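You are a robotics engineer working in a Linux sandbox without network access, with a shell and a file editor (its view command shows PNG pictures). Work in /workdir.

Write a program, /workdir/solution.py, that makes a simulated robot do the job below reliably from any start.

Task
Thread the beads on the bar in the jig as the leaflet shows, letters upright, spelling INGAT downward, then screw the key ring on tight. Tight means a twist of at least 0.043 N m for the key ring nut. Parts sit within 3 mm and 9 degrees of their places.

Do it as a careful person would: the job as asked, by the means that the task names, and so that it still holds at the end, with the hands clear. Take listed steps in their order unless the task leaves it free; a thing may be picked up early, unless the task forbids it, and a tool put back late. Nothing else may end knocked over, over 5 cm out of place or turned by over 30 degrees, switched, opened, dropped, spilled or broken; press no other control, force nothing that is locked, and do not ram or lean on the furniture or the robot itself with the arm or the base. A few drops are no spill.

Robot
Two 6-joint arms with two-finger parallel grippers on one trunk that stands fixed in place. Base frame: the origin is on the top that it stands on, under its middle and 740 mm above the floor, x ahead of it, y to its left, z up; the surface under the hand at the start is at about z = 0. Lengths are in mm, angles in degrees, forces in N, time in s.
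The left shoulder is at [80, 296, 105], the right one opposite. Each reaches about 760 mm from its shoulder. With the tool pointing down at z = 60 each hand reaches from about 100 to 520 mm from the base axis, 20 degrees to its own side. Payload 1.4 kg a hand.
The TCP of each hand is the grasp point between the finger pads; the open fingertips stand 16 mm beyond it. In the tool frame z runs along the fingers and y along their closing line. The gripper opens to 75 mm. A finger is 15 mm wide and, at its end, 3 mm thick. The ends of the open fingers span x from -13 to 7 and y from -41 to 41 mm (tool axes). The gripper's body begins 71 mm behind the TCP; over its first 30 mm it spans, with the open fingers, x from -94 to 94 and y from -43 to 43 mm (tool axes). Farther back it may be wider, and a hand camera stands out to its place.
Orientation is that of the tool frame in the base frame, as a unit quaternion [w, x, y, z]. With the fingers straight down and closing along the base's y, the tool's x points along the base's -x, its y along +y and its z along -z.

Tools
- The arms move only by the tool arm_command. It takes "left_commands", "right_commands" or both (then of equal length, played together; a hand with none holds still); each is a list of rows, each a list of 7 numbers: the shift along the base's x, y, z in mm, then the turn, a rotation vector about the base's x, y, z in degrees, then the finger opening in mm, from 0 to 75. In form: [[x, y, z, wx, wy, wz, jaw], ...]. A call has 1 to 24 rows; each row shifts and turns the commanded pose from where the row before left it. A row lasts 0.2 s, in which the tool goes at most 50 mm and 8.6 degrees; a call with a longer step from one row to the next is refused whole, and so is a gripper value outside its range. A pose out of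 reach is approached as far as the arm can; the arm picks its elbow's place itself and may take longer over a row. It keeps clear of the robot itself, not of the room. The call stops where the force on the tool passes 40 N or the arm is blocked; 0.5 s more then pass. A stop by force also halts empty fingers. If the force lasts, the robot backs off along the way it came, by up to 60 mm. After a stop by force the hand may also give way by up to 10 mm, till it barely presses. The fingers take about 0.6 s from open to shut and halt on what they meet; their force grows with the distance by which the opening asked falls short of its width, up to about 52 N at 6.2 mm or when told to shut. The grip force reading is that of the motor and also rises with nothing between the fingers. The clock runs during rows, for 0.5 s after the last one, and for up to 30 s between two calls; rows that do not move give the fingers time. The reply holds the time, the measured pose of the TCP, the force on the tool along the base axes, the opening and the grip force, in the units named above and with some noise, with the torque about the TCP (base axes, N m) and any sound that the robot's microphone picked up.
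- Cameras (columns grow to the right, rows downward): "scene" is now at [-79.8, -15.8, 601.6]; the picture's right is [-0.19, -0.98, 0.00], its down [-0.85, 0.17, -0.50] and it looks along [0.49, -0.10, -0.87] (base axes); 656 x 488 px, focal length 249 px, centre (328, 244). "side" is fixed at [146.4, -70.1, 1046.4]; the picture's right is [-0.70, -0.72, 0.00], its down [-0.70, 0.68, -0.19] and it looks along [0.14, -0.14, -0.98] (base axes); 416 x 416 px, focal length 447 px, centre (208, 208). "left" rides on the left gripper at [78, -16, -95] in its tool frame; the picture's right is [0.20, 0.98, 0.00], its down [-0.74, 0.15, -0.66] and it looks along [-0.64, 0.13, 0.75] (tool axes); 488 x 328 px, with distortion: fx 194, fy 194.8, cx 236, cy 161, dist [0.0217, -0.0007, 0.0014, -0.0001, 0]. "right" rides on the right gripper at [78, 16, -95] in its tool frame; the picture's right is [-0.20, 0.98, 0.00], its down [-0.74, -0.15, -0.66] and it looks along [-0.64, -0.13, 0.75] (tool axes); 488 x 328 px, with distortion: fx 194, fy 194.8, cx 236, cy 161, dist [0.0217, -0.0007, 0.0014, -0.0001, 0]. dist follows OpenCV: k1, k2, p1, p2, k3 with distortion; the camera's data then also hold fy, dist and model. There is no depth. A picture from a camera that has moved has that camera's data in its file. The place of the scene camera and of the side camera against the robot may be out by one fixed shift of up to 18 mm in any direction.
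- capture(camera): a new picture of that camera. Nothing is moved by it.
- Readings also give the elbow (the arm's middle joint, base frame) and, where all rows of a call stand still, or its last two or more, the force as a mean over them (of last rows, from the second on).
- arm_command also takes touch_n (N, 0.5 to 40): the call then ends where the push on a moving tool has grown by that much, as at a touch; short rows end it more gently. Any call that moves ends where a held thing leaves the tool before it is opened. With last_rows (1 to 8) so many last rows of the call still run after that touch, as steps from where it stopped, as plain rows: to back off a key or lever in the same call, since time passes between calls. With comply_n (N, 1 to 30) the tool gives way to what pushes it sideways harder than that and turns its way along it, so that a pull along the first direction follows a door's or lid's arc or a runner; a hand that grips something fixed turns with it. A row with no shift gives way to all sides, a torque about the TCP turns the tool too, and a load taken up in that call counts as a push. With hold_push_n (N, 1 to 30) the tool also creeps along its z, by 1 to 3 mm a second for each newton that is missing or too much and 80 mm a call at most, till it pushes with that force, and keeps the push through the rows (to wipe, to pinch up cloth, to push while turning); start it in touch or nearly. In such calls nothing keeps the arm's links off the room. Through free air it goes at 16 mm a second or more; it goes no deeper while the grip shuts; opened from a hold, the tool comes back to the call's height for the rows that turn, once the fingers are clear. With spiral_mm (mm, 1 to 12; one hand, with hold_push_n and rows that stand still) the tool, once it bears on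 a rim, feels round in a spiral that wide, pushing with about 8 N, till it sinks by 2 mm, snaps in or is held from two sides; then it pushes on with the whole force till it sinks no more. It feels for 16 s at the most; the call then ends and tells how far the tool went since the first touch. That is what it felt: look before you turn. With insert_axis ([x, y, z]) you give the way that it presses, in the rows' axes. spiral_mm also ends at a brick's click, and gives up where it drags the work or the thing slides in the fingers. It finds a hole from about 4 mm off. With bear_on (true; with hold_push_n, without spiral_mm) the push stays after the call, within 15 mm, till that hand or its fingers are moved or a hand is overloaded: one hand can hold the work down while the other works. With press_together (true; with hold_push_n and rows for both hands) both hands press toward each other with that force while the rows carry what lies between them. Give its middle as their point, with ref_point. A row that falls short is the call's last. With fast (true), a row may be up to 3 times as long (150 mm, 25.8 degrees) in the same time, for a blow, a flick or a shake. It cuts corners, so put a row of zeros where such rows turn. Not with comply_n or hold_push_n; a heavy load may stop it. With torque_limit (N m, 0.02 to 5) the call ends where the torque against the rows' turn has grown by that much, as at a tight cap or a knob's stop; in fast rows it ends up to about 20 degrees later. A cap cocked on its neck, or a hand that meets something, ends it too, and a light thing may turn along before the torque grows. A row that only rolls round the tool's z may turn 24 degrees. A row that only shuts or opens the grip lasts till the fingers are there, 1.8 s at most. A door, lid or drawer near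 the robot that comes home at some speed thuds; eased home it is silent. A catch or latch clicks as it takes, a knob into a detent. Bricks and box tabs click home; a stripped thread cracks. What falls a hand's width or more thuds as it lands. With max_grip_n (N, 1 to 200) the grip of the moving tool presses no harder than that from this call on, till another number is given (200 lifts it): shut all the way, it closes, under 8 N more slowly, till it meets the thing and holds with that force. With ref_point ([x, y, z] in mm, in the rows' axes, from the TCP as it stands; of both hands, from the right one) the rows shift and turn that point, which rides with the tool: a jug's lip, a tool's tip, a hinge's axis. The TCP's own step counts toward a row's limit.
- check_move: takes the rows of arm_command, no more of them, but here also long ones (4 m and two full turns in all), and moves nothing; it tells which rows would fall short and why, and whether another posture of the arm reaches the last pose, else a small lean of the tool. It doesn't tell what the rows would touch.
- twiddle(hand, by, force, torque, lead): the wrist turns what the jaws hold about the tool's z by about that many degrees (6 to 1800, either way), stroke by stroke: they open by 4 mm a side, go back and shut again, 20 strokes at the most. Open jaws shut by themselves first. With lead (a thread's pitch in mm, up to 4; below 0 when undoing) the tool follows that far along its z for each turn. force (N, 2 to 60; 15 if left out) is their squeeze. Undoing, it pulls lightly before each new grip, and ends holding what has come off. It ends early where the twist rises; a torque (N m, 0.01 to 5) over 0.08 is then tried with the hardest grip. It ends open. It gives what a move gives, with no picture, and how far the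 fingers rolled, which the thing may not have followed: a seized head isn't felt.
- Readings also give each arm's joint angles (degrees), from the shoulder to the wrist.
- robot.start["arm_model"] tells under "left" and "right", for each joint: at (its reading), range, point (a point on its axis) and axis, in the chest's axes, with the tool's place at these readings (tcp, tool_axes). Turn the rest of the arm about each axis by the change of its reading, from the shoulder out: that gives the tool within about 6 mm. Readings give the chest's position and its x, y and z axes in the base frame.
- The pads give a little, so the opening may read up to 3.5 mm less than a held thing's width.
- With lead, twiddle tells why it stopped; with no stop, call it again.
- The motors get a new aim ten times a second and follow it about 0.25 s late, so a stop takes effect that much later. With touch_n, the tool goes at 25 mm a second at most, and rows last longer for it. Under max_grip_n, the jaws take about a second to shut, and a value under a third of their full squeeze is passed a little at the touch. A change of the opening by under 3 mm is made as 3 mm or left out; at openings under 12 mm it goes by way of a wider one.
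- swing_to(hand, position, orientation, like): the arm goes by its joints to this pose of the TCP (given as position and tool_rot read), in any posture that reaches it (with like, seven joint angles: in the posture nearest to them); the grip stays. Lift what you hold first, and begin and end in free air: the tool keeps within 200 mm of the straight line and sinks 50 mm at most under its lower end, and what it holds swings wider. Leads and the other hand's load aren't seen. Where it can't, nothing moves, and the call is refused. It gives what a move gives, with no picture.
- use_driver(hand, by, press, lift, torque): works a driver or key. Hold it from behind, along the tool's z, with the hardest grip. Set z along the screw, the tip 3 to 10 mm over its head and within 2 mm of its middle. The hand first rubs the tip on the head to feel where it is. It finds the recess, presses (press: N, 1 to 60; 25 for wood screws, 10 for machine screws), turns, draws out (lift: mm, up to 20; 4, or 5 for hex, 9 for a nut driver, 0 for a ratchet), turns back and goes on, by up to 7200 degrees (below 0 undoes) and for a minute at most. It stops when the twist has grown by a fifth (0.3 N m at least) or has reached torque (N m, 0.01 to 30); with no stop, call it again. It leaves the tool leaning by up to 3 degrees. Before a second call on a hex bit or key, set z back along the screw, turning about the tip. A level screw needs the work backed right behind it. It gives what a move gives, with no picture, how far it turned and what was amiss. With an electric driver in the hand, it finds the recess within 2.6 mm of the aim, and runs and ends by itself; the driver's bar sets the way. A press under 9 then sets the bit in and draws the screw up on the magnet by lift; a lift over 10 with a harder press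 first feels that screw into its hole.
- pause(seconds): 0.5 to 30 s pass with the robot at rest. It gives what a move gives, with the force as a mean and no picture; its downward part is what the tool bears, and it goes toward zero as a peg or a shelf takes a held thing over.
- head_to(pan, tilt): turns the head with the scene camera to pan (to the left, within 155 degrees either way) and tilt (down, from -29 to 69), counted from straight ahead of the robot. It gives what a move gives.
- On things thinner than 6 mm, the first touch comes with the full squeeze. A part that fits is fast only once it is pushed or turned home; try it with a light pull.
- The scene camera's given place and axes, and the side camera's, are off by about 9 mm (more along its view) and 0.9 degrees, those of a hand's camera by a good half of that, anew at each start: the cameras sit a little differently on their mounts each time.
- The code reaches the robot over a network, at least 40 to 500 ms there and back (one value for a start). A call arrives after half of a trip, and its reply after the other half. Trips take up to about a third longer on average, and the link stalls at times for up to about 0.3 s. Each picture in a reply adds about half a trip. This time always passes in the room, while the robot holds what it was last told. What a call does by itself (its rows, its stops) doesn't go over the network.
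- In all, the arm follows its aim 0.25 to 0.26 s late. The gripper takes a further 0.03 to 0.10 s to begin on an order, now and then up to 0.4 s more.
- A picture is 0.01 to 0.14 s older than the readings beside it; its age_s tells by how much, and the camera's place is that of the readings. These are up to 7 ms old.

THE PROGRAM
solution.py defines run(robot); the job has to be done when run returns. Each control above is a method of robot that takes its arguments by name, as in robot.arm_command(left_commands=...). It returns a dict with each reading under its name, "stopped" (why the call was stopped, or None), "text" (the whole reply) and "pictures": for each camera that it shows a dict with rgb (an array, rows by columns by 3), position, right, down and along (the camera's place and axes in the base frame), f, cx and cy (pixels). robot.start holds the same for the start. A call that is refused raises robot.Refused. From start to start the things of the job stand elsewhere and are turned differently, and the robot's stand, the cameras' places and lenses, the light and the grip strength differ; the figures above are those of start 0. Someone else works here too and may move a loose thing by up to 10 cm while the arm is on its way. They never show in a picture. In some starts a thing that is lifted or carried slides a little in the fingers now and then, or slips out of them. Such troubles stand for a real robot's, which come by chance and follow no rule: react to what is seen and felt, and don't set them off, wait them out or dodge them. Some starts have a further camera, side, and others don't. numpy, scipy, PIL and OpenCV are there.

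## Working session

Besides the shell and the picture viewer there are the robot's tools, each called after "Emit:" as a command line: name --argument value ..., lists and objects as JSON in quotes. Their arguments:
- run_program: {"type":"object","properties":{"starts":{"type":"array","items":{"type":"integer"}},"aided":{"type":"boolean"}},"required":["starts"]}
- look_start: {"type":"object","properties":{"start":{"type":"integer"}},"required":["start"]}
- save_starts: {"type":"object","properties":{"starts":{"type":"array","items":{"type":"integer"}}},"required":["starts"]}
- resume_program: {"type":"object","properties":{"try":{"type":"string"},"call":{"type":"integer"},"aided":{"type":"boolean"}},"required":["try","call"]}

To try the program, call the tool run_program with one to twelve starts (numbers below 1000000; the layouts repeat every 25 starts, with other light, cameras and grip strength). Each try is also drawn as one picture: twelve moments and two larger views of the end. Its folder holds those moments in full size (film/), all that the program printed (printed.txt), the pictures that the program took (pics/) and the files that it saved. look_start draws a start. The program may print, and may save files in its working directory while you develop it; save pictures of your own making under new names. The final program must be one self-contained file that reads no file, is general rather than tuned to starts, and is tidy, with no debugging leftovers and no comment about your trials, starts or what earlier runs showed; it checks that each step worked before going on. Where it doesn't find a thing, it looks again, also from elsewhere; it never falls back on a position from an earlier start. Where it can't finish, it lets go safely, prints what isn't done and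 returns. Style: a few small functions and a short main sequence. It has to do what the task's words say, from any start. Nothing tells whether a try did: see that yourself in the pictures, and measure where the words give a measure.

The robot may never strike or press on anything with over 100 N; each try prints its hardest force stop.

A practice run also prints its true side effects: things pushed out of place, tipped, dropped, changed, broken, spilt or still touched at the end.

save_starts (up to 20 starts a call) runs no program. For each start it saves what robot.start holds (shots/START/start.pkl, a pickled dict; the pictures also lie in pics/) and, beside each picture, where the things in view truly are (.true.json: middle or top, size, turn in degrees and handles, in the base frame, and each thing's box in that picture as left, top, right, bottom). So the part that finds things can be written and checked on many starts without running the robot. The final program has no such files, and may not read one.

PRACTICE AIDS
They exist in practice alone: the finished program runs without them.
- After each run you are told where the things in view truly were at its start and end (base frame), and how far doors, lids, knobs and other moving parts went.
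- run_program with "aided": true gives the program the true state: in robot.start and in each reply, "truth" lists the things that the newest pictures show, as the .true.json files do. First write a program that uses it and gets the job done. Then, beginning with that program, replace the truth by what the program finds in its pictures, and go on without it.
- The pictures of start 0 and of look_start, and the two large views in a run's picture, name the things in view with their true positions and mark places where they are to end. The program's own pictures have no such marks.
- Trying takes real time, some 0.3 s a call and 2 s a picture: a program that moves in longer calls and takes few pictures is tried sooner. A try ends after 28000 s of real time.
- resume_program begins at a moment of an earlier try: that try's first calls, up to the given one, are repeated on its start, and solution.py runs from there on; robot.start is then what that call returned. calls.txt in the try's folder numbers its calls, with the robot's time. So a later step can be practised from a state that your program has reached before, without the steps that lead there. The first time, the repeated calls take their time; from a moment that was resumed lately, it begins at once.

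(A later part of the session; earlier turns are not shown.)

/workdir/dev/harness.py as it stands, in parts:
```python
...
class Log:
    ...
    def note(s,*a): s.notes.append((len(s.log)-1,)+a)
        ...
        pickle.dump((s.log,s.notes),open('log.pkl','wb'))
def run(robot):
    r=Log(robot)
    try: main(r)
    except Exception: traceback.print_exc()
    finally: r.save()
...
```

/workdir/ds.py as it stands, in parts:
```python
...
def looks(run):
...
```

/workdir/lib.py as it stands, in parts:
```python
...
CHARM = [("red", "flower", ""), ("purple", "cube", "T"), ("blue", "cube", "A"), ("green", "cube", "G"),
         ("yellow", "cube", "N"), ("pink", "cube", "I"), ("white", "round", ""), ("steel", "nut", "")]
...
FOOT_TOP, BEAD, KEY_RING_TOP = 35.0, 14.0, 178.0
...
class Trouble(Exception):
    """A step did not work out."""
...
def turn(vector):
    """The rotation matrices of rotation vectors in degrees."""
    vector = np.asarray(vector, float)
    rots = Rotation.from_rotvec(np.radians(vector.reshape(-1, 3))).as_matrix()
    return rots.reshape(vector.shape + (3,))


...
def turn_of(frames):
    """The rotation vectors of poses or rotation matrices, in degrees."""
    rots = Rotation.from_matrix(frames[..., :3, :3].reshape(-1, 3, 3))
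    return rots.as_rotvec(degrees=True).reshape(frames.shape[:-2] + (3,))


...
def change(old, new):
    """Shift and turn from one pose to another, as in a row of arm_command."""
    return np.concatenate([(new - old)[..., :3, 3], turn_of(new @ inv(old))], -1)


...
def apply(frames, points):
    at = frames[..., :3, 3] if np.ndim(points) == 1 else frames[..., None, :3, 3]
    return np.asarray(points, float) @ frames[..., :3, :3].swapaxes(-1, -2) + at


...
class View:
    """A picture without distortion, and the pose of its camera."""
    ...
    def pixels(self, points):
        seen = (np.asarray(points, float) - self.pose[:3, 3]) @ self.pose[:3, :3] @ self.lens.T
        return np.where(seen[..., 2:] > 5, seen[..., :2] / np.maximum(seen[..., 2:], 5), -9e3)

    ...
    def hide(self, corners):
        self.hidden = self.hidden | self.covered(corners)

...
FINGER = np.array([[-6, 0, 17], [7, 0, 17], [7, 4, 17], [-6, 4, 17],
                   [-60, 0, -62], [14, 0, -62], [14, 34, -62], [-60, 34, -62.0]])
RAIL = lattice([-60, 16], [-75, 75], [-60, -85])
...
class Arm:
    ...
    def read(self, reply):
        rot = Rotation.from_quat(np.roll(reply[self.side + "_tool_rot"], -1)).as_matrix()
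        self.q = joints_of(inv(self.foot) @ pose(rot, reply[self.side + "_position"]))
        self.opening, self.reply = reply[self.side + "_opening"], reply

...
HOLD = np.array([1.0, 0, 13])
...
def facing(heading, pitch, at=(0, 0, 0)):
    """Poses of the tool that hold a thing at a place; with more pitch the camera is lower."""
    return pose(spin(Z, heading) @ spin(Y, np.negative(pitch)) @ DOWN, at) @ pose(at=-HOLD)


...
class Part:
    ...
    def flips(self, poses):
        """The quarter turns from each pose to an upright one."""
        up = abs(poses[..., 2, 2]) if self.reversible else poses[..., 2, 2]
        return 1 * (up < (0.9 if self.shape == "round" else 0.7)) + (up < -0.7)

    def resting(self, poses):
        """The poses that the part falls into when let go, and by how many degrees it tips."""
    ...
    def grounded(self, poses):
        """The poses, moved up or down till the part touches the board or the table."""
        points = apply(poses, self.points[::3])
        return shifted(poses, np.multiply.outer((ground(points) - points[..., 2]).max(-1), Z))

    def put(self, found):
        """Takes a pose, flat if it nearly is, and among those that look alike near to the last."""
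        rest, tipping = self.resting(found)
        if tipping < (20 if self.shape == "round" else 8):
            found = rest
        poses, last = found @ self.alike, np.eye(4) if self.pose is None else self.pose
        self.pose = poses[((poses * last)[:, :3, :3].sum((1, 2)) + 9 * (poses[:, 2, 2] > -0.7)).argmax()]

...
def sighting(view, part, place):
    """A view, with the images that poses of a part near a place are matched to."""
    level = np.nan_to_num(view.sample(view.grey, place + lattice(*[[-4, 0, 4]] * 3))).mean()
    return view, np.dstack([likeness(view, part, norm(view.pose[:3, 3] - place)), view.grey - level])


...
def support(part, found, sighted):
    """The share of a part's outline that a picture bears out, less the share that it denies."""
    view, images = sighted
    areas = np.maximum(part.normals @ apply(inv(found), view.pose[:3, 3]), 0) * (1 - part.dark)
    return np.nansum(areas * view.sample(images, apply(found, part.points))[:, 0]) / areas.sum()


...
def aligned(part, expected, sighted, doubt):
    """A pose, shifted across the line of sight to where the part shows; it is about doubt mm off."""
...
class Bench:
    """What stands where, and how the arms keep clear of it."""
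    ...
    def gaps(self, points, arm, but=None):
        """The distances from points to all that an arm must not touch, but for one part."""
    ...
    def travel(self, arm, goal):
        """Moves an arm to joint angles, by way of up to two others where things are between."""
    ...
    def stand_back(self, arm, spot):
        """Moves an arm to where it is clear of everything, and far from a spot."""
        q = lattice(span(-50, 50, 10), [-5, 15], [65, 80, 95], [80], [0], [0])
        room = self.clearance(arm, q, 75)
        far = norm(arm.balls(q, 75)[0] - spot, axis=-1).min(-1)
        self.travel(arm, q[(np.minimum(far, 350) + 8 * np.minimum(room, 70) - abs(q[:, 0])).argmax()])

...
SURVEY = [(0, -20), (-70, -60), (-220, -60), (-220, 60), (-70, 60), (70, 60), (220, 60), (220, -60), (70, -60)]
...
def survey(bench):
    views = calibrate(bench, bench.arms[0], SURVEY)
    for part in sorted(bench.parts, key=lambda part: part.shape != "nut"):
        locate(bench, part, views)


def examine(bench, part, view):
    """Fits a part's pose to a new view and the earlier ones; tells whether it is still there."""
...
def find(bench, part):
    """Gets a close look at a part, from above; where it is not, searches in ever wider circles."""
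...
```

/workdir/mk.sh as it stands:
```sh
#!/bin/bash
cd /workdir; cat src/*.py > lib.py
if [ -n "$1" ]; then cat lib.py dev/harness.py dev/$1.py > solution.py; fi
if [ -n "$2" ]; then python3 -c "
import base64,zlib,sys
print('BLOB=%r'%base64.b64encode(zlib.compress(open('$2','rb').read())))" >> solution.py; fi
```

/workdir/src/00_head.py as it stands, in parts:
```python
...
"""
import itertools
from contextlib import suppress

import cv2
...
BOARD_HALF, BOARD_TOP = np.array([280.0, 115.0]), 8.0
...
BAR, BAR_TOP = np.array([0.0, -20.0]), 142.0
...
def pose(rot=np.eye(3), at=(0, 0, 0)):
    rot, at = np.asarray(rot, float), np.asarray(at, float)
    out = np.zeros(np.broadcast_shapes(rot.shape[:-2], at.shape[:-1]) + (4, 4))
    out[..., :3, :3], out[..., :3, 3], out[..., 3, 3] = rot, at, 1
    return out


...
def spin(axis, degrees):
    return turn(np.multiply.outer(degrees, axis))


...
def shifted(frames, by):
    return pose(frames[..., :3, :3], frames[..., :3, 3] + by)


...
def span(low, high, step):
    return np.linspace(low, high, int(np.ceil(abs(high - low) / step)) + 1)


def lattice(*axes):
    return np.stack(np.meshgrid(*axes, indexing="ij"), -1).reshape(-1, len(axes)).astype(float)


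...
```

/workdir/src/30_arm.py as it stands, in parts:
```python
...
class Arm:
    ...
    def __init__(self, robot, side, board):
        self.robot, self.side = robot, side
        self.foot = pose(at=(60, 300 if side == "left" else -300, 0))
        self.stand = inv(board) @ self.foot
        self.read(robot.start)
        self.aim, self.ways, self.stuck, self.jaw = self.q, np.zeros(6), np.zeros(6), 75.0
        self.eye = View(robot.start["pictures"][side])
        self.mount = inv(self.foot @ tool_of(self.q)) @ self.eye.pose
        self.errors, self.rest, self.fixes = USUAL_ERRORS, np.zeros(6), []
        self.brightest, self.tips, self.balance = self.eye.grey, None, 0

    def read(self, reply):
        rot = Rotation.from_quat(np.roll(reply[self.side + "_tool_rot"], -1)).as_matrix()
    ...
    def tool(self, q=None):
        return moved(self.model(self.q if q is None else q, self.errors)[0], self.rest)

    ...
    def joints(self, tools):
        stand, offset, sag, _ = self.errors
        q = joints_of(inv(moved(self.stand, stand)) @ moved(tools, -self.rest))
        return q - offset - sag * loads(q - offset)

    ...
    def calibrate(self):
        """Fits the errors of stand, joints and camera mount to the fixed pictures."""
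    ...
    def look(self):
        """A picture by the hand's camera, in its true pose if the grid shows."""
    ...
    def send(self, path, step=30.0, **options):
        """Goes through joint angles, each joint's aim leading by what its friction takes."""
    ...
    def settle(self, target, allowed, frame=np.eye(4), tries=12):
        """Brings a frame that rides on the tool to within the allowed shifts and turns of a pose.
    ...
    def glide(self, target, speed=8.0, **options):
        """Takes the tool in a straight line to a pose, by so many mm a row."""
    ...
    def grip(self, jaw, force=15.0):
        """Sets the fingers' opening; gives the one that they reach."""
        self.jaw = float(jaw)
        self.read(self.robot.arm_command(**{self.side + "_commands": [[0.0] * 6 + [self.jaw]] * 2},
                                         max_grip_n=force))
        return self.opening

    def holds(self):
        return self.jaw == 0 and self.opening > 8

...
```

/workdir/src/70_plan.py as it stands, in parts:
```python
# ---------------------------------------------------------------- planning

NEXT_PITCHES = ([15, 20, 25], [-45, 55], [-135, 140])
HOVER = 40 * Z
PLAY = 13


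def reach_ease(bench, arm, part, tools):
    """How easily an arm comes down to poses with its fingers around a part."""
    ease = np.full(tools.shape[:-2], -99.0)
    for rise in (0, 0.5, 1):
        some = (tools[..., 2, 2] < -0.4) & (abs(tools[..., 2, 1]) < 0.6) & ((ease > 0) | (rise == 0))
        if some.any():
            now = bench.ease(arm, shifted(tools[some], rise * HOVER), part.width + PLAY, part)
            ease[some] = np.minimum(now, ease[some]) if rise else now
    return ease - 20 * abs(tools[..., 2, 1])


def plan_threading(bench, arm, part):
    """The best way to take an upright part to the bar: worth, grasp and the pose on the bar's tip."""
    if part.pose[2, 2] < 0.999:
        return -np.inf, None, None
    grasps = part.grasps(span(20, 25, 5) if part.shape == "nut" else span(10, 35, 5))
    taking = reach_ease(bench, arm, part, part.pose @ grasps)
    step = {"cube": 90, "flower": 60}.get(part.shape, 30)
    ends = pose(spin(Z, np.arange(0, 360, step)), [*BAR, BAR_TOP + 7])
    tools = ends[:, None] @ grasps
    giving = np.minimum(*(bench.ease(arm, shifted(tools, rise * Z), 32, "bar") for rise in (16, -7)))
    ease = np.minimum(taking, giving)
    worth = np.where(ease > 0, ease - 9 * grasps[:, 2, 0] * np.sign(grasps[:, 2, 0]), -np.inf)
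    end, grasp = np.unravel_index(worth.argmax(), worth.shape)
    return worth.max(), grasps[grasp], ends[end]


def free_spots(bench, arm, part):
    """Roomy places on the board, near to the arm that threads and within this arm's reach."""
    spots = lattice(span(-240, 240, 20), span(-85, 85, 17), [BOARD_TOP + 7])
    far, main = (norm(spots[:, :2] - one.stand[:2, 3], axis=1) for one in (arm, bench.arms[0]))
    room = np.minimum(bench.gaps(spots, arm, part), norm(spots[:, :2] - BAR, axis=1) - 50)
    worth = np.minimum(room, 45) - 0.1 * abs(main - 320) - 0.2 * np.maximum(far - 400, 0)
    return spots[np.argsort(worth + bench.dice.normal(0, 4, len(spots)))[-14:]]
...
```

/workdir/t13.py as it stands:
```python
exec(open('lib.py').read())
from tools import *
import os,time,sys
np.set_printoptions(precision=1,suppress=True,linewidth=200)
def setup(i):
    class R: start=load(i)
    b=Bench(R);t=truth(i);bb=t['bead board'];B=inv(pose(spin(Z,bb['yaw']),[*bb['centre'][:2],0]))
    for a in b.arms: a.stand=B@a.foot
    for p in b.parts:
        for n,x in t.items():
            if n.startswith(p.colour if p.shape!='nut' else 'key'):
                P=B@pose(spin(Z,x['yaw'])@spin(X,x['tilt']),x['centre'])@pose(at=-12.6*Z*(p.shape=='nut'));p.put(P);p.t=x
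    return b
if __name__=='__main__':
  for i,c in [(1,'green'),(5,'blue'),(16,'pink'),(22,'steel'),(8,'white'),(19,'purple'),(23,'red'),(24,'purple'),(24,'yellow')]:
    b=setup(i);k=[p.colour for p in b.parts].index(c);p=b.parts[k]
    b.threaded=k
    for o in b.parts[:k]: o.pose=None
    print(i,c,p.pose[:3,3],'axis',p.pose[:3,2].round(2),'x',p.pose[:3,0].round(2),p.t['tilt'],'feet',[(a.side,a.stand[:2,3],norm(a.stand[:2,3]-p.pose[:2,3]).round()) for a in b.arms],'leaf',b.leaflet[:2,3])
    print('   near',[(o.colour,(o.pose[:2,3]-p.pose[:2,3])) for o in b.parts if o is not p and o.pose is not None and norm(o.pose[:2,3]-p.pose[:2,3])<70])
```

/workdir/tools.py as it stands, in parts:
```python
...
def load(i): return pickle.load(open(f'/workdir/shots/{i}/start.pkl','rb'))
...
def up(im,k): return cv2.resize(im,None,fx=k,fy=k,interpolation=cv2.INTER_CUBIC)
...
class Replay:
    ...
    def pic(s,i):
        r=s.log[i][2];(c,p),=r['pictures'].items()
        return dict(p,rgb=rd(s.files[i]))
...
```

```bash
cd /workdir && python3 - <<'E'
import re
p='src/70_plan.py'
open(p,'w').write('''# ---------------------------------------------------------------- planning

Plan = namedtuple("Plan", "ease grasp jaw end threads", defaults=[-np.inf, None, None, None, False])
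NEXT_PITCHES = ([15, 20, 25], [-45, 55], [-135, 140])
HOVER = 40 * Z
PLAY = 13


def reach_ease(bench, arm, part, tools, jaw):
    """How easily an arm comes down to poses with its fingers around a part."""
    ease = np.full(tools.shape[:-2], -99.0)
    for rise in (0, 0.5, 1):
        some = (tools[..., 2, 2] < -0.4) & (abs(tools[..., 2, 1]) < 0.6) & ((ease > 0) | (rise == 0))
        if some.any():
            now = bench.ease(arm, shifted(tools[some], rise * HOVER), jaw, part)
            ease[some] = np.minimum(now, ease[some]) if rise else now
    return ease - 20 * abs(tools[..., 2, 1])


def plan_threading(bench, arm, part):
    """The best way to take an upright part to the bar's tip."""
    if part.pose[2, 2] < 0.999:
        return Plan()
    jaw = part.width + PLAY
    grasps = part.grasps(span(20, 25, 5) if part.shape == "nut" else span(10, 35, 5))
    taking = reach_ease(bench, arm, part, part.pose @ grasps, jaw)
    step = {"cube": 90, "flower": 60}.get(part.shape, 30)
    ends = pose(spin(Z, np.arange(0, 360, step)), [*BAR, BAR_TOP + 7])
    tools = ends[:, None] @ grasps
    giving = np.minimum(*(bench.ease(arm, shifted(tools, rise * Z), jaw, "bar") for rise in (16, -7)))
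    ease = np.minimum(taking, giving)
    end, grasp = np.unravel_index((ease - 9 * abs(grasps[:, 2, 0])).argmax(), ease.shape)
    return Plan(ease[end, grasp], grasps[grasp], jaw, ends[end], True)


def free_spots(bench, arm, part):
    """Roomy places on the board, near to the arm that threads and within this arm's reach."""
    spots = lattice(span(-240, 240, 20), span(-85, 85, 17), [BOARD_TOP + 7])
    far, main = (norm(spots[:, :2] - one.stand[:2, 3], axis=1) for one in (arm, bench.arms[0]))
    room = np.minimum(bench.gaps(spots, arm, part), norm(spots[:, :2] - BAR, axis=1) - 50)
    worth = np.minimum(room, 45) - 0.1 * abs(main - 320) - 0.2 * np.maximum(far - 400, 0)
    return spots[np.argsort(worth + bench.dice.normal(0, 4, len(spots)))[-14:]]


def plan_setting_down(bench, arm, part, grasps, taking, jaw, flips):
    """The best move to a pose on the board that is at most so many flips from upright."""
    picked, pitch = lattice(np.flatnonzero(taking > max(0, taking.max() - 4)), span(-40, 45, 5)).T
    if not len(picked):
        return Plan()
    grasps, taking = grasps[picked.astype(int)], taking[picked.astype(int)]
    rests, tipping = part.resting(facing(0 * pitch, pitch) @ inv(grasps))
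    chance = 8.0 ** -part.flips(rests) * ((tipping < 16) & (part.flips(rests) <= flips)) + 1e-9
    tries = bench.dice.choice(len(pitch), 1500, p=chance / chance.sum())
    places = bench.dice.choice(free_spots(bench, arm, part), len(tries))
    heading = arm.heading(places) + bench.dice.uniform(-115, 115, len(tries))
    grasps, tipping = grasps[tries], tipping[tries]
    ends = shifted(part.grounded(facing(heading, pitch[tries], places) @ inv(grasps)), 0.7 * Z)
    ease = np.minimum(taking[tries], reach_ease(bench, arm, part, ends @ grasps, jaw))
    rests, worth = part.resting(ends)[0], ease - 200
    for count, pitches in enumerate(NEXT_PITCHES):
        some = np.flatnonzero((part.flips(rests) == count) & (ease > 0))
        some = some[np.argsort(0.2 * tipping[some] - ease[some])[:40]]
        if len(some):
            tools = rests[some, None] @ part.grasps(pitches)
            then = reach_ease(bench, bench.arms[0], part, tools, part.width + PLAY).max(1)
            worth[some] = ease[some] + then / 2 - 0.2 * tipping[some] - 30 * count - 100 * (then < 1)
    best = worth.argmax()
    return Plan(ease[best], grasps[best], jaw, ends[best])


def plan_moving(bench, arm, part):
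    """The best way to take a part by its sides and set it down nearer to upright."""
    jaw = part.width + PLAY
    grasps = part.grasps(span(-175, 180, 5))
    grasps = grasps[abs((part.pose @ grasps)[:, 2, 1]) < 0.35]
    grasps = np.vstack([grasps, inv(part.pose) @ shifted(part.pose @ grasps, 3 * Z)])
    taking = reach_ease(bench, arm, part, part.pose @ grasps, jaw) - np.repeat([0, 3], len(grasps) // 2)
    return plan_setting_down(bench, arm, part, grasps, taking, jaw, part.flips(part.pose))


def plan_pinching(bench, arm, part):
    """The best way to pinch a part that is hard to get at from any side, and move it to more room."""
    pitch, aside, higher = lattice(span(-40, 45, 5), [-4, 0, 4], [0, 3]).T
    best = (-np.inf,)
    for heading in range(0, 360, 10):
        along, across = spin(Z, heading).T[:2]
        points = part.points @ part.pose[:3, :3].T
        reach = points[abs(points @ along) < 8] @ across
        middle = part.pose[:3, 3] + across * (reach.max() + reach.min()) / 2
        tools = facing(heading + 0 * pitch, pitch, middle + np.outer(aside, along) + np.outer(higher, Z))
        jaw = np.ptp(reach) + PLAY - 4
        taking = reach_ease(bench, arm, part, tools, jaw) - abs(aside) / 4 - higher / 3
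        askew = 1 - abs(across @ part.pose[:3, :3]).max()
        if taking.max() - 5 * askew > best[0] and (part.shape != "nut" or askew < 0.02):
            best = taking.max() - 5 * askew, inv(part.pose) @ tools, taking, jaw
    return plan_setting_down(bench, arm, part, *best[1:], 2) if best[1:] else Plan()


def best_plan(bench, arm, part):
    """The most direct plan that is easy enough, or else the easiest."""
    plans = []
    for planner in (plan_threading, plan_moving, plan_pinching)[arm is not bench.arms[0]:]:
        plans.append(planner(bench, arm, part))
        if plans[-1].ease > 2:
            break
    return max(plans, key=lambda plan: plan.ease)
''')
s=open('src/00_head.py').read()
s=s.replace("import itertools\nfrom contextlib","import itertools\nfrom collections import namedtuple\nfrom contextlib")
open('src/00_head.py','w').write(s)
E
./mk.sh; cat > t12.py <<'E'
from t13 import *
for i in sorted(map(int,os.listdir('shots'))):
    if i in(25,26) or (sys.argv[1:] and str(i) not in sys.argv[1:]): continue
    b=setup(i)
    out=[];t0=time.time()
    for k,p in enumerate(b.parts[:8]):
        b.threaded=k
        if p.pose is None: continue
        seq=''
        for step in range(5):
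            for a in b.arms:
                q0=b.arms[0].q
                if a is b.arms[1]: b.arms[0].q=np.array([0,-5,65,80,0,0.])
                P=best_plan(b,a,p);b.arms[0].q=q0
                if P.ease>0: break
            else: seq+='FAIL';break
            if P.threads: seq+=f'T{P.ease:.0f}';break
            seq+=f"{'M' if a is b.arms[0] else 'H'}{'p' if abs(P.jaw-p.width-PLAY)>1e-6 else ''}{P.ease:.0f} ";p.put(p.resting(P.end)[0])
        if not(seq[0]=='T' and float(seq[1:])>=2): out.append(f'{p.colour}:{seq}')
        p.pose=None
    print(i,out,round(time.time()-t0,1))
E
python3 t12.py
```

```text
0 ['white:M7 T8', 'steel:M8 M8 T5'] 0.8
1 ['green:Mp7 T8', 'white:M8 M7 T8', 'steel:M8 T5'] 0.9
2 ['purple:M8 M8 T8', 'steel:M8 M8 T5'] 0.8
3 ['steel:Mp8 M8 T5'] 0.6
4 ['blue:M5 T8', 'steel:M8 T5'] 0.5
5 ['blue:Mp8 M6 T8', 'steel:M8 M8 T5'] 0.8
6 ['purple:M3 T8', 'green:M5 T8', 'steel:M8 T5'] 0.6
7 ['steel:M8 T5'] 0.3
8 ['blue:M8 T8'] 0.3
9 ['steel:M8 T5'] 0.3
10 ['steel:M8 T5'] 0.3
12 ['red:M8 T8', 'purple:Mp8 T8', 'steel:M8 M8 T5'] 1.2
13 ['steel:M8 M8 T5'] 0.5
14 ['green:M8 M8 T8', 'steel:M8 M8 T5'] 0.8
15 ['steel:M5 M8 T5'] 0.5
16 ['pink:Mp5 T8', 'steel:Mp8 M8 T5'] 0.8
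17 ['steel:M8 M8 T5'] 0.5
19 ['steel:M8 M8 T5'] 0.5
20 ['pink:M3 M8 M8 M8 M8 ', 'steel:M8 T5'] 1.0
21 ['steel:M8 T5'] 0.3
22 ['steel:Mp8 M6 T5'] 0.6
23 ['red:M3 T8', 'purple:M8 M6 T8', 'yellow:M6 M8 T8', 'steel:M8 M8 T5'] 1.6
24 ['steel:M8 T5'] 0.4
36 ['steel:M8 T5'] 0.3
```

```bash
cd /workdir && cat > t14.py <<'E'
from t13 import *
b=setup(20);p=b.parts[5];b.threaded=5
for o in b.parts[:5]: o.pose=None
print(p.t,p.pose)
for k in range(3):
    P=best_plan(b,b.arms[0],p);print(P.ease,P.threads,P.grasp.round(2),P.end.round(2));p.put(p.resting(P.end)[0]);print(p.pose.round(3))
for i in (3,16):
    b=setup(i);p=b.parts[7];print(p.pose[:3,3],p.pose[:3,2],[(a.side,a.stand[:2,3],norm(a.stand[:2,3]-p.pose[:2,3]).round()) for a in b.arms])
E
python3 t14.py
```

```text
{'name': 'pink letter bead', 'centre': [84.0, 12.0, 9.0], 'size': [14.0, 14.0, 14.0], 'yaw': 45.0, 'tilt': 90, 'foot_top_z': [-1.0, 19.0]} [[  -0.    -0.    -1.  -294.2]
 [   0.     1.    -0.   -56.6]
 [   1.    -0.    -0.     7. ]
 [   0.     0.     0.     1. ]]
3.02453851121967 False [[ 0.5  0.  -0.9 13.8]
 [-0.   1.   0.  -0. ]
 [ 0.9  0.   0.5 -7.4]
 [ 0.   0.   0.   1. ]] [[  -0.    -0.4    0.9 -140. ]
 [   0.    -0.9   -0.4  -68. ]
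 [   1.    -0.     0.    15.7]
 [   0.     0.     0.     1. ]]
[[  -0.     0.4   -0.9 -140. ]
 [   0.     0.9    0.4  -68. ]
 [   1.     0.    -0.    15. ]
 [   0.     0.     0.     1. ]]
8.0 False [[ 0.3  0.  -1.  12.3]
 [ 0.   1.   0.   0. ]
 [ 1.   0.   0.3 -4.3]
 [ 0.   0.   0.   1. ]] [[ -0.   -1.    0.2 100. ]
 [  0.   -0.2  -1.  -34. ]
 [  1.    0.   -0.   15.7]
 [  0.    0.    0.    1. ]]
[[ -0.    1.   -0.2 100. ]
 [  0.    0.2   1.  -34. ]
 [  1.   -0.    0.   15. ]
 [  0.    0.    0.    1. ]]
7.999999999999997 False [[ 0.1 -0.  -1.  12.9]
 [-0.  -1.   0.  -0. ]
 [-1.   0.  -0.1  2.1]
 [ 0.   0.   0.   1. ]] [[ -0.   -0.9   0.5 140. ]
 [ -0.   -0.5  -0.9 -51. ]
 [  1.   -0.   -0.   15.7]
 [  0.    0.    0.    1. ]]
[[ -0.    0.9  -0.5 140. ]
 [ -0.    0.5   0.9 -51. ]
 [  1.    0.    0.   15. ]
 [  0.    0.    0.    1. ]]
[261.6 -62.7  14.8] [-0.2 -1.   0. ] [('left', array([   0.7, -344.4]), np.float64(384.0)), ('right', array([425. ,  79.9]), np.float64(217.0))]
[277.2 -72.4  14.8] [0.5 0.9 0. ] [('left', array([   0.7, -344.4]), np.float64(388.0)), ('right', array([425. ,  79.9]), np.float64(212.0))]
```

```bash
cd /workdir && python3 - <<'E'
p='src/70_plan.py';s=open(p).read()
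s=s.replace("np.flatnonzero(taking > max(0, taking.max() - 4))","np.flatnonzero(taking > (EASY if taking.max() > EASY else 0))")
s=s.replace("""            worth[some] = ease[some] + then / 2 - 0.2 * tipping[some] - 30 * count - 100 * (then < 1)
""","""            worth[some] = (ease[some] + then - 0.2 * tipping[some] - 30 * count
                           - 70 * (np.minimum(ease[some], then - 1) < EASY))
""")
s=s.replace("if plans[-1].ease > 2:","if plans[-1].ease > EASY:").replace("PLAY = 13\n","PLAY, EASY = 13, 2\n")
open(p,'w').write(s)
E
./mk.sh; python3 t12.py
```

```text
0 ['white:M7 T8', 'steel:M8 M8 T5'] 0.8
1 ['green:Mp7 T8', 'white:M8 M8 T8', 'steel:M8 T5'] 0.9
2 ['purple:M8 M8 T8', 'steel:M8 M8 T5'] 0.9
3 ['steel:Mp8 M8 T5'] 0.6
4 ['blue:M5 T8', 'steel:M8 T5'] 0.5
5 ['blue:Mp8 M6 T8', 'steel:M8 M8 T5'] 0.9
6 ['purple:M3 T8', 'green:M5 T8', 'steel:M8 T5'] 0.7
7 ['steel:M8 T5'] 0.3
8 ['blue:M8 T8'] 0.3
9 ['steel:M8 T5'] 0.3
10 ['steel:M8 T5'] 0.3
12 ['red:M8 T8', 'purple:M3 T8', 'steel:M8 M8 T5'] 0.9
13 ['steel:M8 M8 T5'] 0.5
14 ['green:M8 M8 T8', 'steel:M8 M8 T5'] 0.9
15 ['steel:M5 M8 T5'] 0.5
16 ['pink:Mp5 T8', 'steel:Mp8 M8 T5'] 1.0
17 ['steel:M8 M3 T5'] 0.5
19 ['steel:M8 M8 T5'] 0.5
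20 ['pink:M3 M8 T8', 'steel:M8 T5'] 0.6
21 ['steel:M8 T5'] 0.3
22 ['steel:Mp8 M8 T5'] 0.6
23 ['red:M3 T8', 'purple:M8 M7 T8', 'yellow:M5 M6 T8', 'steel:M8 M8 T5'] 1.6
24 ['steel:M8 T5'] 0.4
36 ['steel:M8 T5'] 0.3
```

```bash
cd /workdir && python3 - <<'E'
open('src/80_handle.py','w').write('''# ---------------------------------------------------------------- handling

AROUND, OVER_TIP, ON_BAR, ON_GROUND = np.array([[1.2, 1.2, 1, 2.5, 2.5, 4], [0.8, 0.8, 2.5, 4, 4, 6],
                                                [1, 1, 1.5, 3, 3, 5], [4, 4, 1, 3, 3, 6]])


def spot(bench, arm, part, expected):
    """Takes a picture; gives the pose in which a part shows near to the one expected, in the tool's frame."""
    view = bench.look(arm)
    sighted = sighting(view, part, expected()[:3, 3])
    seen = aligned(part, expected(), sighted, 3)
    if support(part, seen, sighted) < 0.1:
        raise Trouble("the %s is not where it should be" % part.name)
    return seen, sighted


def approach(bench, arm, part, plan):
    """Brings the open fingers over a part; tells whether the plan still suits what shows from there."""
    planned, arm.jaw = part.pose, plan.jaw
    bench.travel(arm, arm.joints(shifted(planned @ plan.grasp, HOVER)))
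    if not examine(bench, part, bench.look(arm)):
        raise Trouble("the %s has moved" % part.name)
    miss = change(planned, part.pose)
    return norm(miss[:3]) < 6 and (norm(miss[3:]) < 12 or part.shape == "round" and norm((part.pose - planned)[:3, 2]) < 0.2)


def take(bench, arm, part, plan):
    """Comes down on a part, grips it and lifts it."""
    arm.glide(shifted(part.pose @ plan.grasp, 8 * Z))
    seen, _ = spot(bench, arm, part, lambda: part.pose)
    if norm((seen - part.pose)[:3, 3]) > 4:
        raise Trouble("the %s has moved" % part.name)
    arm.settle(seen @ plan.grasp, AROUND)
    held = inv(arm.tool()) @ seen
    held[:3, :3] = turn(np.degrees(np.cross(held[:3, :3] @ plan.grasp[:3, 1], Y))) @ held[:3, :3]
    held[1, 3] = inv(plan.grasp)[1, 3]
    opening = arm.grip(0)
    if not arm.holds() or plan.threads and abs(opening + 0.6 - part.width) > 1.5:
        raise Trouble("the fingers do not close well on the %s" % part.name)
    arm.load, arm.held, part.pose = part, held, None
    if not arm.glide(shifted(arm.tool(), HOVER)):
        raise Trouble("the %s did not come up" % part.name)


def check_load(bench, arm):
    """Looks at the part in the fingers; gives by how much it has slid."""
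    if not arm.holds():
        raise Trouble("the %s slipped out" % arm.load.name)
    seen, _ = spot(bench, arm, arm.load, lambda: arm.tool() @ arm.held)
    before, arm.held = arm.held, inv(arm.tool()) @ seen
    arm.held[1, 3] = before[1, 3]
    return norm((arm.held - before)[:3, 3])


def release(arm, jaw, rise):
    arm.grip(jaw)
    arm.load = None
    arm.glide(shifted(arm.tool(), rise * Z))


def set_down(bench, arm, plan):
    part = arm.load
    bench.travel(arm, arm.joints(shifted(plan.end, HOVER) @ inv(arm.held)))
    with suppress(Trouble):
        check_load(bench, arm)
    end = shifted(part.grounded(plan.end @ plan.grasp @ arm.held), 0.7 * Z)
    arm.glide(shifted(end, 6 * Z) @ inv(arm.held))
    bench.look(arm)
    arm.settle(end, ON_GROUND, arm.held)
    part.pose = None
    part.put(part.resting(arm.tool() @ arm.held)[0])
    release(arm, plan.jaw, HOVER[2])


def thread(bench, arm, plan):
    """Slips the part in the fingers over the bar's tip and lets it go."""
    part, tip, bottom = arm.load, shifted(plan.end, -7 * Z), pose(at=-7 * Z)
    bench.travel(arm, arm.joints(shifted(plan.end, 16 * Z) @ inv(arm.held)))
    for _ in range(2):
        check_load(bench, arm)
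        arm.settle(shifted(tip, 4 * Z), OVER_TIP, arm.held @ bottom)
    depths = (2, 4.5) if part.shape == "nut" else (2, 12)
    for depth in depths:
        arm.settle(shifted(tip, -depth * Z), ON_BAR, arm.held @ bottom, tries=3)
    check_load(bench, arm)
    if (arm.tool() @ arm.held @ bottom)[2, 3] > BAR_TOP - 0.55 * depths[-1]:
        raise Trouble("the %s does not go on the bar" % part.name)
    if part.shape != "nut":
        release(arm, plan.jaw, 28)
    bench.threaded += 1


def free_hand(bench, arm):
    """After a mishap, puts down what a hand holds and takes it up out of the way."""
    part = arm.load
    if part and arm.holds():
        arm.glide(shifted(arm.tool(), 25 * Z))
        jaw = arm.opening + PLAY
        plan = plan_setting_down(bench, arm, part, inv(arm.held)[None], np.array([8.0]), jaw, 2)
        with suppress(Trouble):
            return set_down(bench, arm, plan)
    if part:
        part.put(part.resting(arm.tool() @ arm.held)[0])
    release(arm, max(arm.jaw, 30), 25)


def hand_over(bench, part):
    """Lets the other arm bring a part within the reach of the one that threads."""
    main, helper = bench.arms
    bench.stand_back(main, part.pose[:3, 3])
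    try:
        if len(helper.fixes) < 4:
            calibrate(bench, helper, sorted(SURVEY, key=lambda one: norm(one - helper.stand[:2, 3]))[:5])
        fetch(bench, helper, part)
    finally:
        if helper.load:
            free_hand(bench, helper)
        bench.stand_back(helper, np.append(BAR, 0))


def fetch(bench, arm, part):
    """Takes a part one step on: to a better pose or onto the bar. Tells whether there was a way."""
    for _ in range(3):
        plan = best_plan(bench, arm, part)
        if plan.ease <= 0:
            return False
        if approach(bench, arm, part, plan):
            take(bench, arm, part, plan)
            (thread if plan.threads else set_down)(bench, arm, plan)
            break
    return True


def bring_on_bar(bench, part):
    arm, before, last = bench.arms[0], bench.threaded, "there is no way to take it"
    for _ in range(16):
        find(bench, part)
        try:
            if not fetch(bench, arm, part):
                hand_over(bench, part)
        except Trouble as trouble:
            last = trouble
            free_hand(bench, arm)
        if bench.threaded > before:
            return
    raise Trouble(last)


''')
open('src/85_screw.py','w').write('''# ---------------------------------------------------------------- screwing

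THREAD_PITCH, STROKE, NUT_JAW = 0.7, 130, 38
TIGHT = 0.12


def around_nut(arm, angles, height):
    return facing(arm.heading(BAR) + angles, 22 + 0 * angles, [*BAR, height])


def twist(arm):
    """The torque that the hand reads about the bar."""
    return arm.robot.pause(seconds=0.5)[arm.side + "_torque"][2]


def screw_tight(bench, arm):
    """Turns the nut on the bar's tip clockwise, stroke by stroke, till it resists."""
    height, angles = BAR_TOP + 3, span(STROKE / 2, -STROKE / 2, 6.5)
    for _ in range(40):
        arm.grip(NUT_JAW)
        arm.load = None
        now = turn_of(arm.tool() @ inv(around_nut(arm, 0.0, height)))[2]
        arm.send(arm.joints(around_nut(arm, span(now, angles[0], 6.5), height + 0.5)))
        bench.look(arm)
        arm.settle(around_nut(arm, angles[0], height) @ pose(at=HOLD), ON_BAR, pose(at=HOLD))
        if not 11 < arm.grip(0, 10) < 25:
            raise Trouble("the fingers find no key ring on the bar")
        if not arm.send(arm.joints(around_nut(arm, angles, height)), torque_limit=0.15):
            if twist(arm) > TIGHT:
                return release(arm, NUT_JAW, 55)
        height = max(height - THREAD_PITCH * STROKE / 360, FOOT_TOP + 7 * BEAD + 8)
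    raise Trouble("the key ring does not get tight")


''')
open('src/90_main.py','w').write('''# ---------------------------------------------------------------- the job

def run(robot):
    bench = Bench(robot)
    try:
        survey(bench)
        for part in bench.parts[:len(CHARM)]:
            bring_on_bar(bench, part)
        screw_tight(bench, bench.arms[0])
        print("The beads are on the bar and the key ring is tight.")
    except (Trouble, robot.Refused) as trouble:
        left = ["thread the " + part.name for part in bench.parts[bench.threaded:len(CHARM)]]
        print("Not done: %s (%s)." % (", ".join(left + ["tighten the key ring"]), trouble))
        with suppress(Trouble, robot.Refused):
            free_hand(bench, bench.arms[0])
''')
p='src/30_arm.py';s=open(p).read()
s=s.replace("self.brightest, self.tips, self.balance = self.eye.grey, None, 0\n","self.brightest, self.tips, self.balance = self.eye.grey, None, 0\n        self.load, self.held = None, None\n")
open(p,'w').write(s)

p='dev/harness.py';s=open(p).read()
s=s.replace("def run(robot):\n    r=Log","job=run\ndef run(robot):\n    r=Log")
open(p,'w').write(s)
open('dev/full.py','w').write('''
import functools
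EV=[]
def plain(x):
    if isinstance(x,Part): return dict(name=x.name,pose=x.pose)
    if isinstance(x,Arm): return dict(side=x.side,tool=x.tool(),held=x.held,q=x.q,opening=x.opening,load=x.load and x.load.name)
    if isinstance(x,Plan): return tuple(x)
    if isinstance(x,(np.ndarray,float,int,bool,str,np.floating,np.bool_)): return x
    if isinstance(x,tuple): return tuple(map(plain,x))
def traced(name):
    f=globals()[name]
    @functools.wraps(f)
    def g(*a,**k):
        R=ROBOT[0];i=len(R.log)-1;before=[plain(x) for x in a];t=time.process_time()
        try:
            r=f(*a,**k);R.note('call',name,i,before,[plain(x) for x in a],plain(r),None,time.process_time()-t);return r
        except Exception as e:
            R.note('call',name,i,before,[plain(x) for x in a],None,repr(e),time.process_time()-t);raise
    globals()[name]=g
for n in 'survey locate examine find spot approach take check_load set_down thread free_hand hand_over best_plan bring_on_bar screw_tight twist'.split(): traced(n)
ROBOT=[None]
def main(robot):
    ROBOT[0]=robot;job(robot)
    print('calls',len(robot.log),'troubles',[(n[0],n[2],n[7][8:-1]) for n in robot.notes if n[1]=='call' and n[7] and n[2] in('approach','take','set_down','thread','find','screw_tight','free_hand')])
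''')
E
./mk.sh full; python3 -c "import solution"
```

```text
(no output)
```

Emit:
run_program --starts '[10,7]' --aided true

```text
start 10: the program ran to its end; ended at 902 s after 714 calls; force stops 0; side effects: none; picture: runs/019_start10/film.png
truly, at the start (base frame, mm): red flower bead middle [378.0, -112.0, 15.0], turned 99.0 degrees; purple letter bead middle [210.0, -18.0, 15.0], turned 92.0 degrees; blue letter bead middle [380.0, -320.0, 15.0], turned 122.0 degrees; green letter bead middle [341.0, -45.0, 15.0], turned -169.0 degrees; yellow letter bead middle [337.0, -103.0, 15.0], turned -157.0 degrees; pink letter bead middle [101.0, -12.0, 15.0], turned -141.0 degrees; white round bead middle [206.0, -124.0, 15.0], turned -169.0 degrees; key ring nut middle [314.0, -264.0, 15.0], turned -64.0 degrees; teal letter bead middle [477.0, -237.0, 15.0], turned -55.0 degrees; charm bar middle [318.0, -170.0, 76.0], turned -45.0 degrees; bead board middle [332.0, -156.0, 15.0], turned -45.0 degrees; orange letter bead middle [301.0, -53.0, 15.0], turned -48.0 degrees; bead charm leaflet middle [543.0, -21.0, 133.0], turned -47.0 degrees
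truly, at the end (base frame, mm): red flower bead middle [319.0, -169.0, 42.0], turned -171.0 degrees; purple letter bead middle [320.0, -169.0, 56.0], turned 45.0 degrees; blue letter bead middle [319.0, -169.0, 70.0], turned 136.0 degrees; green letter bead middle [319.0, -170.0, 84.0], turned 39.0 degrees; yellow letter bead middle [318.0, -170.0, 98.0], turned 136.0 degrees; pink letter bead middle [318.0, -170.0, 112.0], turned -134.0 degrees; white round bead middle [318.0, -170.0, 126.0], turned -153.0 degrees; key ring nut middle [169.0, 11.0, 27.0], turned -44.0 degrees; orange letter bead middle [301.0, -53.0, 15.0], turned -48.0 degrees; charm bar middle [319.0, -169.0, 76.0], turned -45.0 degrees; bead charm leaflet middle [534.0, -34.0, 133.0], turned -42.0 degrees; bead board middle [333.0, -155.0, 15.0], turned -45.0 degrees
Not done: thread the key ring, tighten the key ring (the key ring is not to be found).
calls 715 troubles [(165, 'thread', "'the green bead does not go on the bar'"), (290, 'thread', "'the white bead is not where it should be'"), (365, 'take', "'the key ring is not where it should be'"), (373, 'take', "'the key ring is not where it should be'"), (433, 'approach', "'the key ring has moved'"), (440, 'approach', "'the key ring has moved'"), (446, 'approach', "'the key ring has moved'"), (459, 'approach', "'the key ring has moved'"), (483, 'approach', "'the key ring has moved'"), (540, 'take', "'the fingers do not close well on the key ring'"), (562, 'take', "'the fingers do not close well on the key ring'"), (571, 'take', "'the key ring has moved'"), (596, 'approach', "'the key ring has moved'"), (625, 'take', "'the fingers do not close well on the key ring'"), (713, 'find', "'the key ring is not to be found'"), (714, 'free_hand', "'out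 of reach'")]

start 7: the program ran to its end; ended at 967 s after 682 calls; force stops 0; side effects: none; picture: runs/019_start7/film.png
truly, at the start (base frame, mm): red flower bead middle [582.0, -252.0, 15.0], turned -18.0 degrees; purple letter bead middle [482.0, -233.0, 15.0], turned -116.0 degrees; blue letter bead middle [442.0, -421.0, 15.0], turned 74.0 degrees; green letter bead middle [215.0, 34.0, 15.0], turned 130.0 degrees; yellow letter bead middle [546.0, -226.0, 15.0], turned 53.0 degrees; pink letter bead middle [358.0, -117.0, 15.0], turned 123.0 degrees; white round bead middle [297.0, -112.0, 15.0], turned 173.0 degrees; key ring nut middle [586.0, -347.0, 15.0], turned -85.0 degrees; charm bar middle [354.0, -205.0, 76.0], turned -45.0 degrees; bead board middle [368.0, -191.0, 15.0], turned -45.0 degrees; teal letter bead middle [513.0, -272.0, 15.0], turned -55.0 degrees; orange letter bead middle [336.0, -88.0, 15.0], turned -48.0 degrees; bead charm leaflet middle [545.0, 19.0, 133.0], turned -45.0 degrees
truly, at the end (base frame, mm): red flower bead middle [353.0, -205.0, 42.0], turned 33.0 degrees; purple letter bead middle [355.0, -205.0, 56.0], turned -136.0 degrees; blue letter bead middle [353.0, -205.0, 70.0], turned 42.0 degrees; green letter bead middle [354.0, -206.0, 84.0], turned 135.0 degrees; yellow letter bead middle [353.0, -205.0, 98.0], turned 43.0 degrees; pink letter bead middle [354.0, -205.0, 112.0], turned 46.0 degrees; white round bead middle [297.0, -112.0, 15.0], turned 173.0 degrees; key ring nut middle [231.0, -27.0, 15.0], turned 29.0 degrees; orange letter bead middle [336.0, -88.0, 15.0], turned -48.0 degrees; charm bar middle [354.0, -205.0, 76.0], turned -45.0 degrees; bead board middle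 [368.0, -191.0, 15.0], turned -45.0 degrees; bead charm leaflet middle [545.0, 19.0, 133.0], turned -45.0 degrees; teal letter bead middle [513.0, -272.0, 15.0], turned -55.0 degrees
Not done: thread the white bead, thread the key ring, tighten the key ring (the white bead has moved).
calls 683 troubles [(205, 'thread', "'the green bead does not go on the bar'"), (349, 'take', "'the white bead is not where it should be'"), (608, 'approach', "'the white bead has moved'")]
```

```bash
cd /workdir && cat > an.py <<'E'
exec(open('/workdir/lib.py').read())
from tools import *
import os,time,sys
np.set_printoptions(precision=1,suppress=True,linewidth=200)
KEYS=['red','purple','blue','green','yellow','pink','white','key','orange','teal']
class Run(Replay):
    def __init__(s,run):
        super().__init__(run);s.name=run;s.T=[];T={}
        for i,(n,k,r) in enumerate(s.log):
            if r.get('truth'): T=dict(T,**{t['name']:dict(t,i=i) for t in r['truth']})
            s.T.append(T)
        s.calls=[n for n in s.notes if n[1]=='call'];s.looks={n[0]:n for n in s.notes if n[1]=='look'}
    def B(s,i):
        b=s.T[i]['bead board'];return inv(pose(spin(Z,b['yaw']),[*b['centre'][:2],0]))
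    def true(s,i,name):
        t=[t for n,t in s.T[i].items() if n.split()[0]==name.split()[0]]
        if not t: return None
        t=t[0];return dict(at=apply(s.B(i),np.array(t['centre'])),yaw=(t['yaw']-s.T[i]['bead board']['yaw']),tilt=t['tilt'],age=i-t['i'])
    def view(s,i):
        _,_,side,cam,tool,opening,fixed=s.looks[i][:7]
        v=View(s.pic(i));v.pose=inv(tool)@cam
        v.hide(RAIL)
        for sg in (1,-1): v.hide((FINGER+Y*opening/2)*[1,sg,1])
        v.pose,v.fixed,v.tool,v.opening,v.side=cam,fixed,tool,opening,side
        return v
    def err(s,i,name,P):
        t=s.true(i,name)
        if P is None or t is None: return 'none'
        c=apply(P,Z*12.6*(name=='key ring'));tilt=np.degrees(np.arccos(np.clip(P[2,2],-1,1)))
        m={'red':60,'key':180}.get(name.split()[0],90)
        yaw=(np.degrees(np.arctan2(P[1,0],P[0,0]))-t['yaw']+m/2)%m-m/2
        return f"e{c-t['at']} tilt {tilt:.0f}/{t['tilt']} dyaw {yaw:.0f}"+(f" age{t['age']}" if t['age'] else '')
    def show(s,lo=0,hi=1e9,only=None):
        for n in s.calls:
            i,_,f,i0,before,after,r,exc,cpu=n
            if not lo<=i<=hi or only and f not in only: continue
            part=[x for x in after if isinstance(x,dict) and 'name' in x];arm=[x for x in after if isinstance(x,dict) and 'side' in x]
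            fx='' if i not in s.looks else ('F' if s.looks[i][6] else 'u')
            o=f'{i0}-{i}{fx} {f} '
            if f=='spot': o+=part[0]['name']+' '+(s.err(i,part[0]['name'],r[0]) if r else '')
            elif f=='best_plan': o+=f"ease {r[0]:.1f} threads {r[4]} jaw {r[2]}" if r else ''
            elif f=='check_load': a=arm[0];o+=f"{r and round(r,1)} held {a['held'][:3,3]} "+s.err(i,a['load'],a['tool']@a['held'])
            elif part and f in('examine','locate','find','approach'): o+=f"{part[0]['name']} {r} {part[0]['pose'][:3,3] if part[0]['pose'] is not None else ''} "+s.err(i,part[0]['name'],part[0]['pose'])
            elif f=='take': o+=f"opening {arm[0]['opening']}"
            elif f=='twist': o+=str(r)
            print(o,exc or '')
    def crop(s,i,at=None,half=50,k=3):
        v=s.view(i);im=v.rgb.astype(np.uint8)
        if at is None: return im
        c=v.pixels(at).round().astype(int);im=np.pad(im,((200,200),(200,200),(0,0)));c=np.clip(c,-100,[580,420])+200
        return up(im[c[1]-half:c[1]+half,c[0]-half:c[0]+half],k)
if __name__=='__main__':
    a=sys.argv;Run(a[1]).show(int(a[2]) if a[2:] else 0,int(a[3]) if a[3:] else 1e9,a[4].split(',') if a[4:] else None)
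E
python3 an.py 019_start10 0 175
```

```text
19-19F locate key ring True [ 67.8 -76.3  16.9] e[ 4.2  6.4 12.8] tilt 30/90 dyaw 72 
19-19F locate red bead True [ 1.7 63.2 15. ] e[ 0.2 -0.5  0. ] tilt 0/0 dyaw 6 
19-19F locate purple bead True [-184.4   11.1   15. ] e[-0.5 -0.3  0. ] tilt 0/0 dyaw -4 
19-19F locate blue bead True [149.7 -81.9  15. ] e[-0.2  0.2  0. ] tilt 0/0 dyaw 2 
19-19F locate green bead True [-72.4  84.2  15. ] e[-0.3 -0.7  0. ] tilt 0/0 dyaw -1 
19-19F locate yellow bead True [-34.4  41.4  15. ] e[-0.5  0.4  0. ] tilt 0/0 dyaw 3 
19-19F locate pink bead True [-265.3  -61.7   15. ] e[-0.1 -0.2  0. ] tilt 0/0 dyaw -5 
19-19F locate white bead True [-112.5  -66.8   15. ] e[-0.7 -0.3 -0. ] tilt 0/0 dyaw 37 
19-19F locate orange bead True [-95.2  50.4  15. ] e[-0.5 -0.6  0. ] tilt 0/0 dyaw -3 
19-19F locate teal bead True [159.8  45.2  15. ] e[ 0. -0.  0.] tilt 0/0 dyaw 1 
0-19F survey  
21-21F examine red bead True [ 1.7 63.2 15. ] e[ 0.2 -0.5  0. ] tilt 0/0 dyaw 6 
19-21F find red bead None [ 1.7 63.2 15. ] e[ 0.2 -0.5  0. ] tilt 0/0 dyaw 6 
21-21F best_plan ease 8.0 threads True jaw 30.0 
23-23F examine red bead True [ 1.7 63.2 15. ] e[ 0.2 -0.5  0. ] tilt 0/0 dyaw 6 
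21-23F approach red bead True [ 1.7 63.2 15. ] e[ 0.2 -0.5  0. ] tilt 0/0 dyaw 6 
24-25F spot red bead e[ 0.1 -0.4 -0.1] tilt 0/0 dyaw 6 
23-31 take opening 16.5 
32-33F spot red bead e[ 0.5 -1.  -1. ] tilt 0/1 dyaw 7 
32-33F check_load 0.3 held [ 2.   0.  13.3] e[ 0.  -0.7 -1. ] tilt 0/1 dyaw 7 
44-45F spot red bead e[ 0.3 -0.7 -1. ] tilt 3/3 dyaw 8 
44-45F check_load 0.1 held [ 2.1  0.  13.3] e[-0.2 -0.4 -1. ] tilt 3/3 dyaw 8 
50-51F spot red bead e[ 0.2 -1.4 -1.2] tilt 2/3 dyaw 7 
50-51F check_load 0.1 held [ 2.1  0.  13.2] e[-0.4 -1.1 -1.2] tilt 2/3 dyaw 7 
31-53 thread  
19-53 bring_on_bar  
55-55F examine purple bead True [-184.4   11.1   15. ] e[-0.6 -0.2  0. ] tilt 0/0 dyaw 3 
53-55F find purple bead None [-184.4   11.1   15. ] e[-0.6 -0.2  0. ] tilt 0/0 dyaw 3 
55-55F best_plan ease 8.0 threads True jaw 27.0 
57-57F examine purple bead True [-184.4   11.1   15. ] e[-0.6 -0.2  0. ] tilt 0/0 dyaw 3 
55-57F approach purple bead True [-184.4   11.1   15. ] e[-0.6 -0.2  0. ] tilt 0/0 dyaw 3 
58-59F spot purple bead e[-0.3 -0.1 -0.1] tilt 0/0 dyaw 3 
57-73 take opening 13.6 
74-75F spot purple bead e[ 0.3  0.1 -0.3] tilt 0/1 dyaw 1 
74-75F check_load 0.3 held [ 1.3 -0.  12.1] e[ 0.   0.1 -0.3] tilt 0/1 dyaw 1 
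87-88F spot purple bead e[-0.3 -1.  -0.8] tilt 1/1 dyaw 1 
87-88F check_load 0.3 held [ 1.6 -0.  12.2] e[-0.6 -1.  -0.8] tilt 1/1 dyaw 1 
102-103F spot purple bead e[-0.8 -0.3 -1.1] tilt 2/1 dyaw 1 
102-103F check_load 0.0 held [ 1.6 -0.  12.2] e[-1.1 -0.3 -1.1] tilt 2/1 dyaw 1 
73-105 thread  
53-105 bring_on_bar  
107-107F examine blue bead True [149.7 -81.9  15. ] e[-0.2  0.2  0. ] tilt 0/0 dyaw 2 
105-107F find blue bead None [149.7 -81.9  15. ] e[-0.2  0.2  0. ] tilt 0/0 dyaw 2 
107-107F best_plan ease 8.0 threads True jaw 27.0 
109-109F examine blue bead True [149.7 -81.9  15. ] e[-0.2  0.2  0. ] tilt 0/0 dyaw 2 
107-109F approach blue bead True [149.7 -81.9  15. ] e[-0.2  0.2  0. ] tilt 0/0 dyaw 2 
110-111F spot blue bead e[-0.1  0.  -0.1] tilt 0/0 dyaw 2 
109-114 take opening 13.9 
115-116F spot blue bead e[-0.7 -0.3  0. ] tilt 1/1 dyaw -0 
115-116F check_load 0.1 held [ 0.2 -0.  12.4] e[-1.  -0.3  0. ] tilt 1/1 dyaw -0 
123-124F spot blue bead e[-0.  -0.7  0. ] tilt 2/2 dyaw 0 
123-124F check_load 0.4 held [ 0.6 -0.  12.6] e[-0.2 -0.7  0. ] tilt 2/2 dyaw 0 
130-131F spot blue bead e[-0.  -0.2 -0.7] tilt 2/2 dyaw 0 
130-131F check_load 0.0 held [ 0.6 -0.  12.6] e[-0.3 -0.2 -0.7] tilt 2/2 dyaw 0 
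114-133 thread  
105-133 bring_on_bar  
135-135F examine green bead True [-72.4  84.2  15. ] e[-0.3 -0.7  0. ] tilt 0/0 dyaw -1 
133-135F find green bead None [-72.4  84.2  15. ] e[-0.3 -0.7  0. ] tilt 0/0 dyaw -1 
135-135F best_plan ease 8.0 threads True jaw 27.0 
137-137F examine green bead True [-72.4  84.2  15. ] e[-0.3 -0.7  0. ] tilt 0/0 dyaw -1 
135-137F approach green bead True [-72.4  84.2  15. ] e[-0.3 -0.7  0. ] tilt 0/0 dyaw -1 
138-139F spot green bead e[-0.2 -0.8 -0. ] tilt 0/0 dyaw -1 
137-153 take opening 13.6 
154-155F spot green bead e[ 0.4  5.4 -5.1] tilt 0/3 dyaw -3 
154-155F check_load 7.5 held [ 5.  -0.  16.9] e[-1.3  5.4 -5.1] tilt 0/3 dyaw -3 
157-158F spot green bead e[-0.2  4.7 -4.7] tilt 0/3 dyaw -3 
157-158F check_load 0.3 held [ 5.3 -0.  16.8] e[-2.   4.6 -4.7] tilt 0/3 dyaw -3 
164-165F spot green bead e[ 0.3  4.5 -5. ] tilt 0/3 dyaw -3 
164-165F check_load 0.2 held [ 5.5 -0.  16.6] e[-1.2  4.5 -5. ] tilt 0/3 dyaw -3 
153-165F thread  Trouble('the green bead does not go on the bar')
168-169F spot green bead e[ 1.4 -4.6 -4.7] tilt 1/4 dyaw -2 
168-169F check_load 0.3 held [ 5.7 -0.  16.4] e[ 2.7 -3.2 -4.7] tilt 1/4 dyaw -2 
166-174 set_down  
165-174 free_hand  
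```

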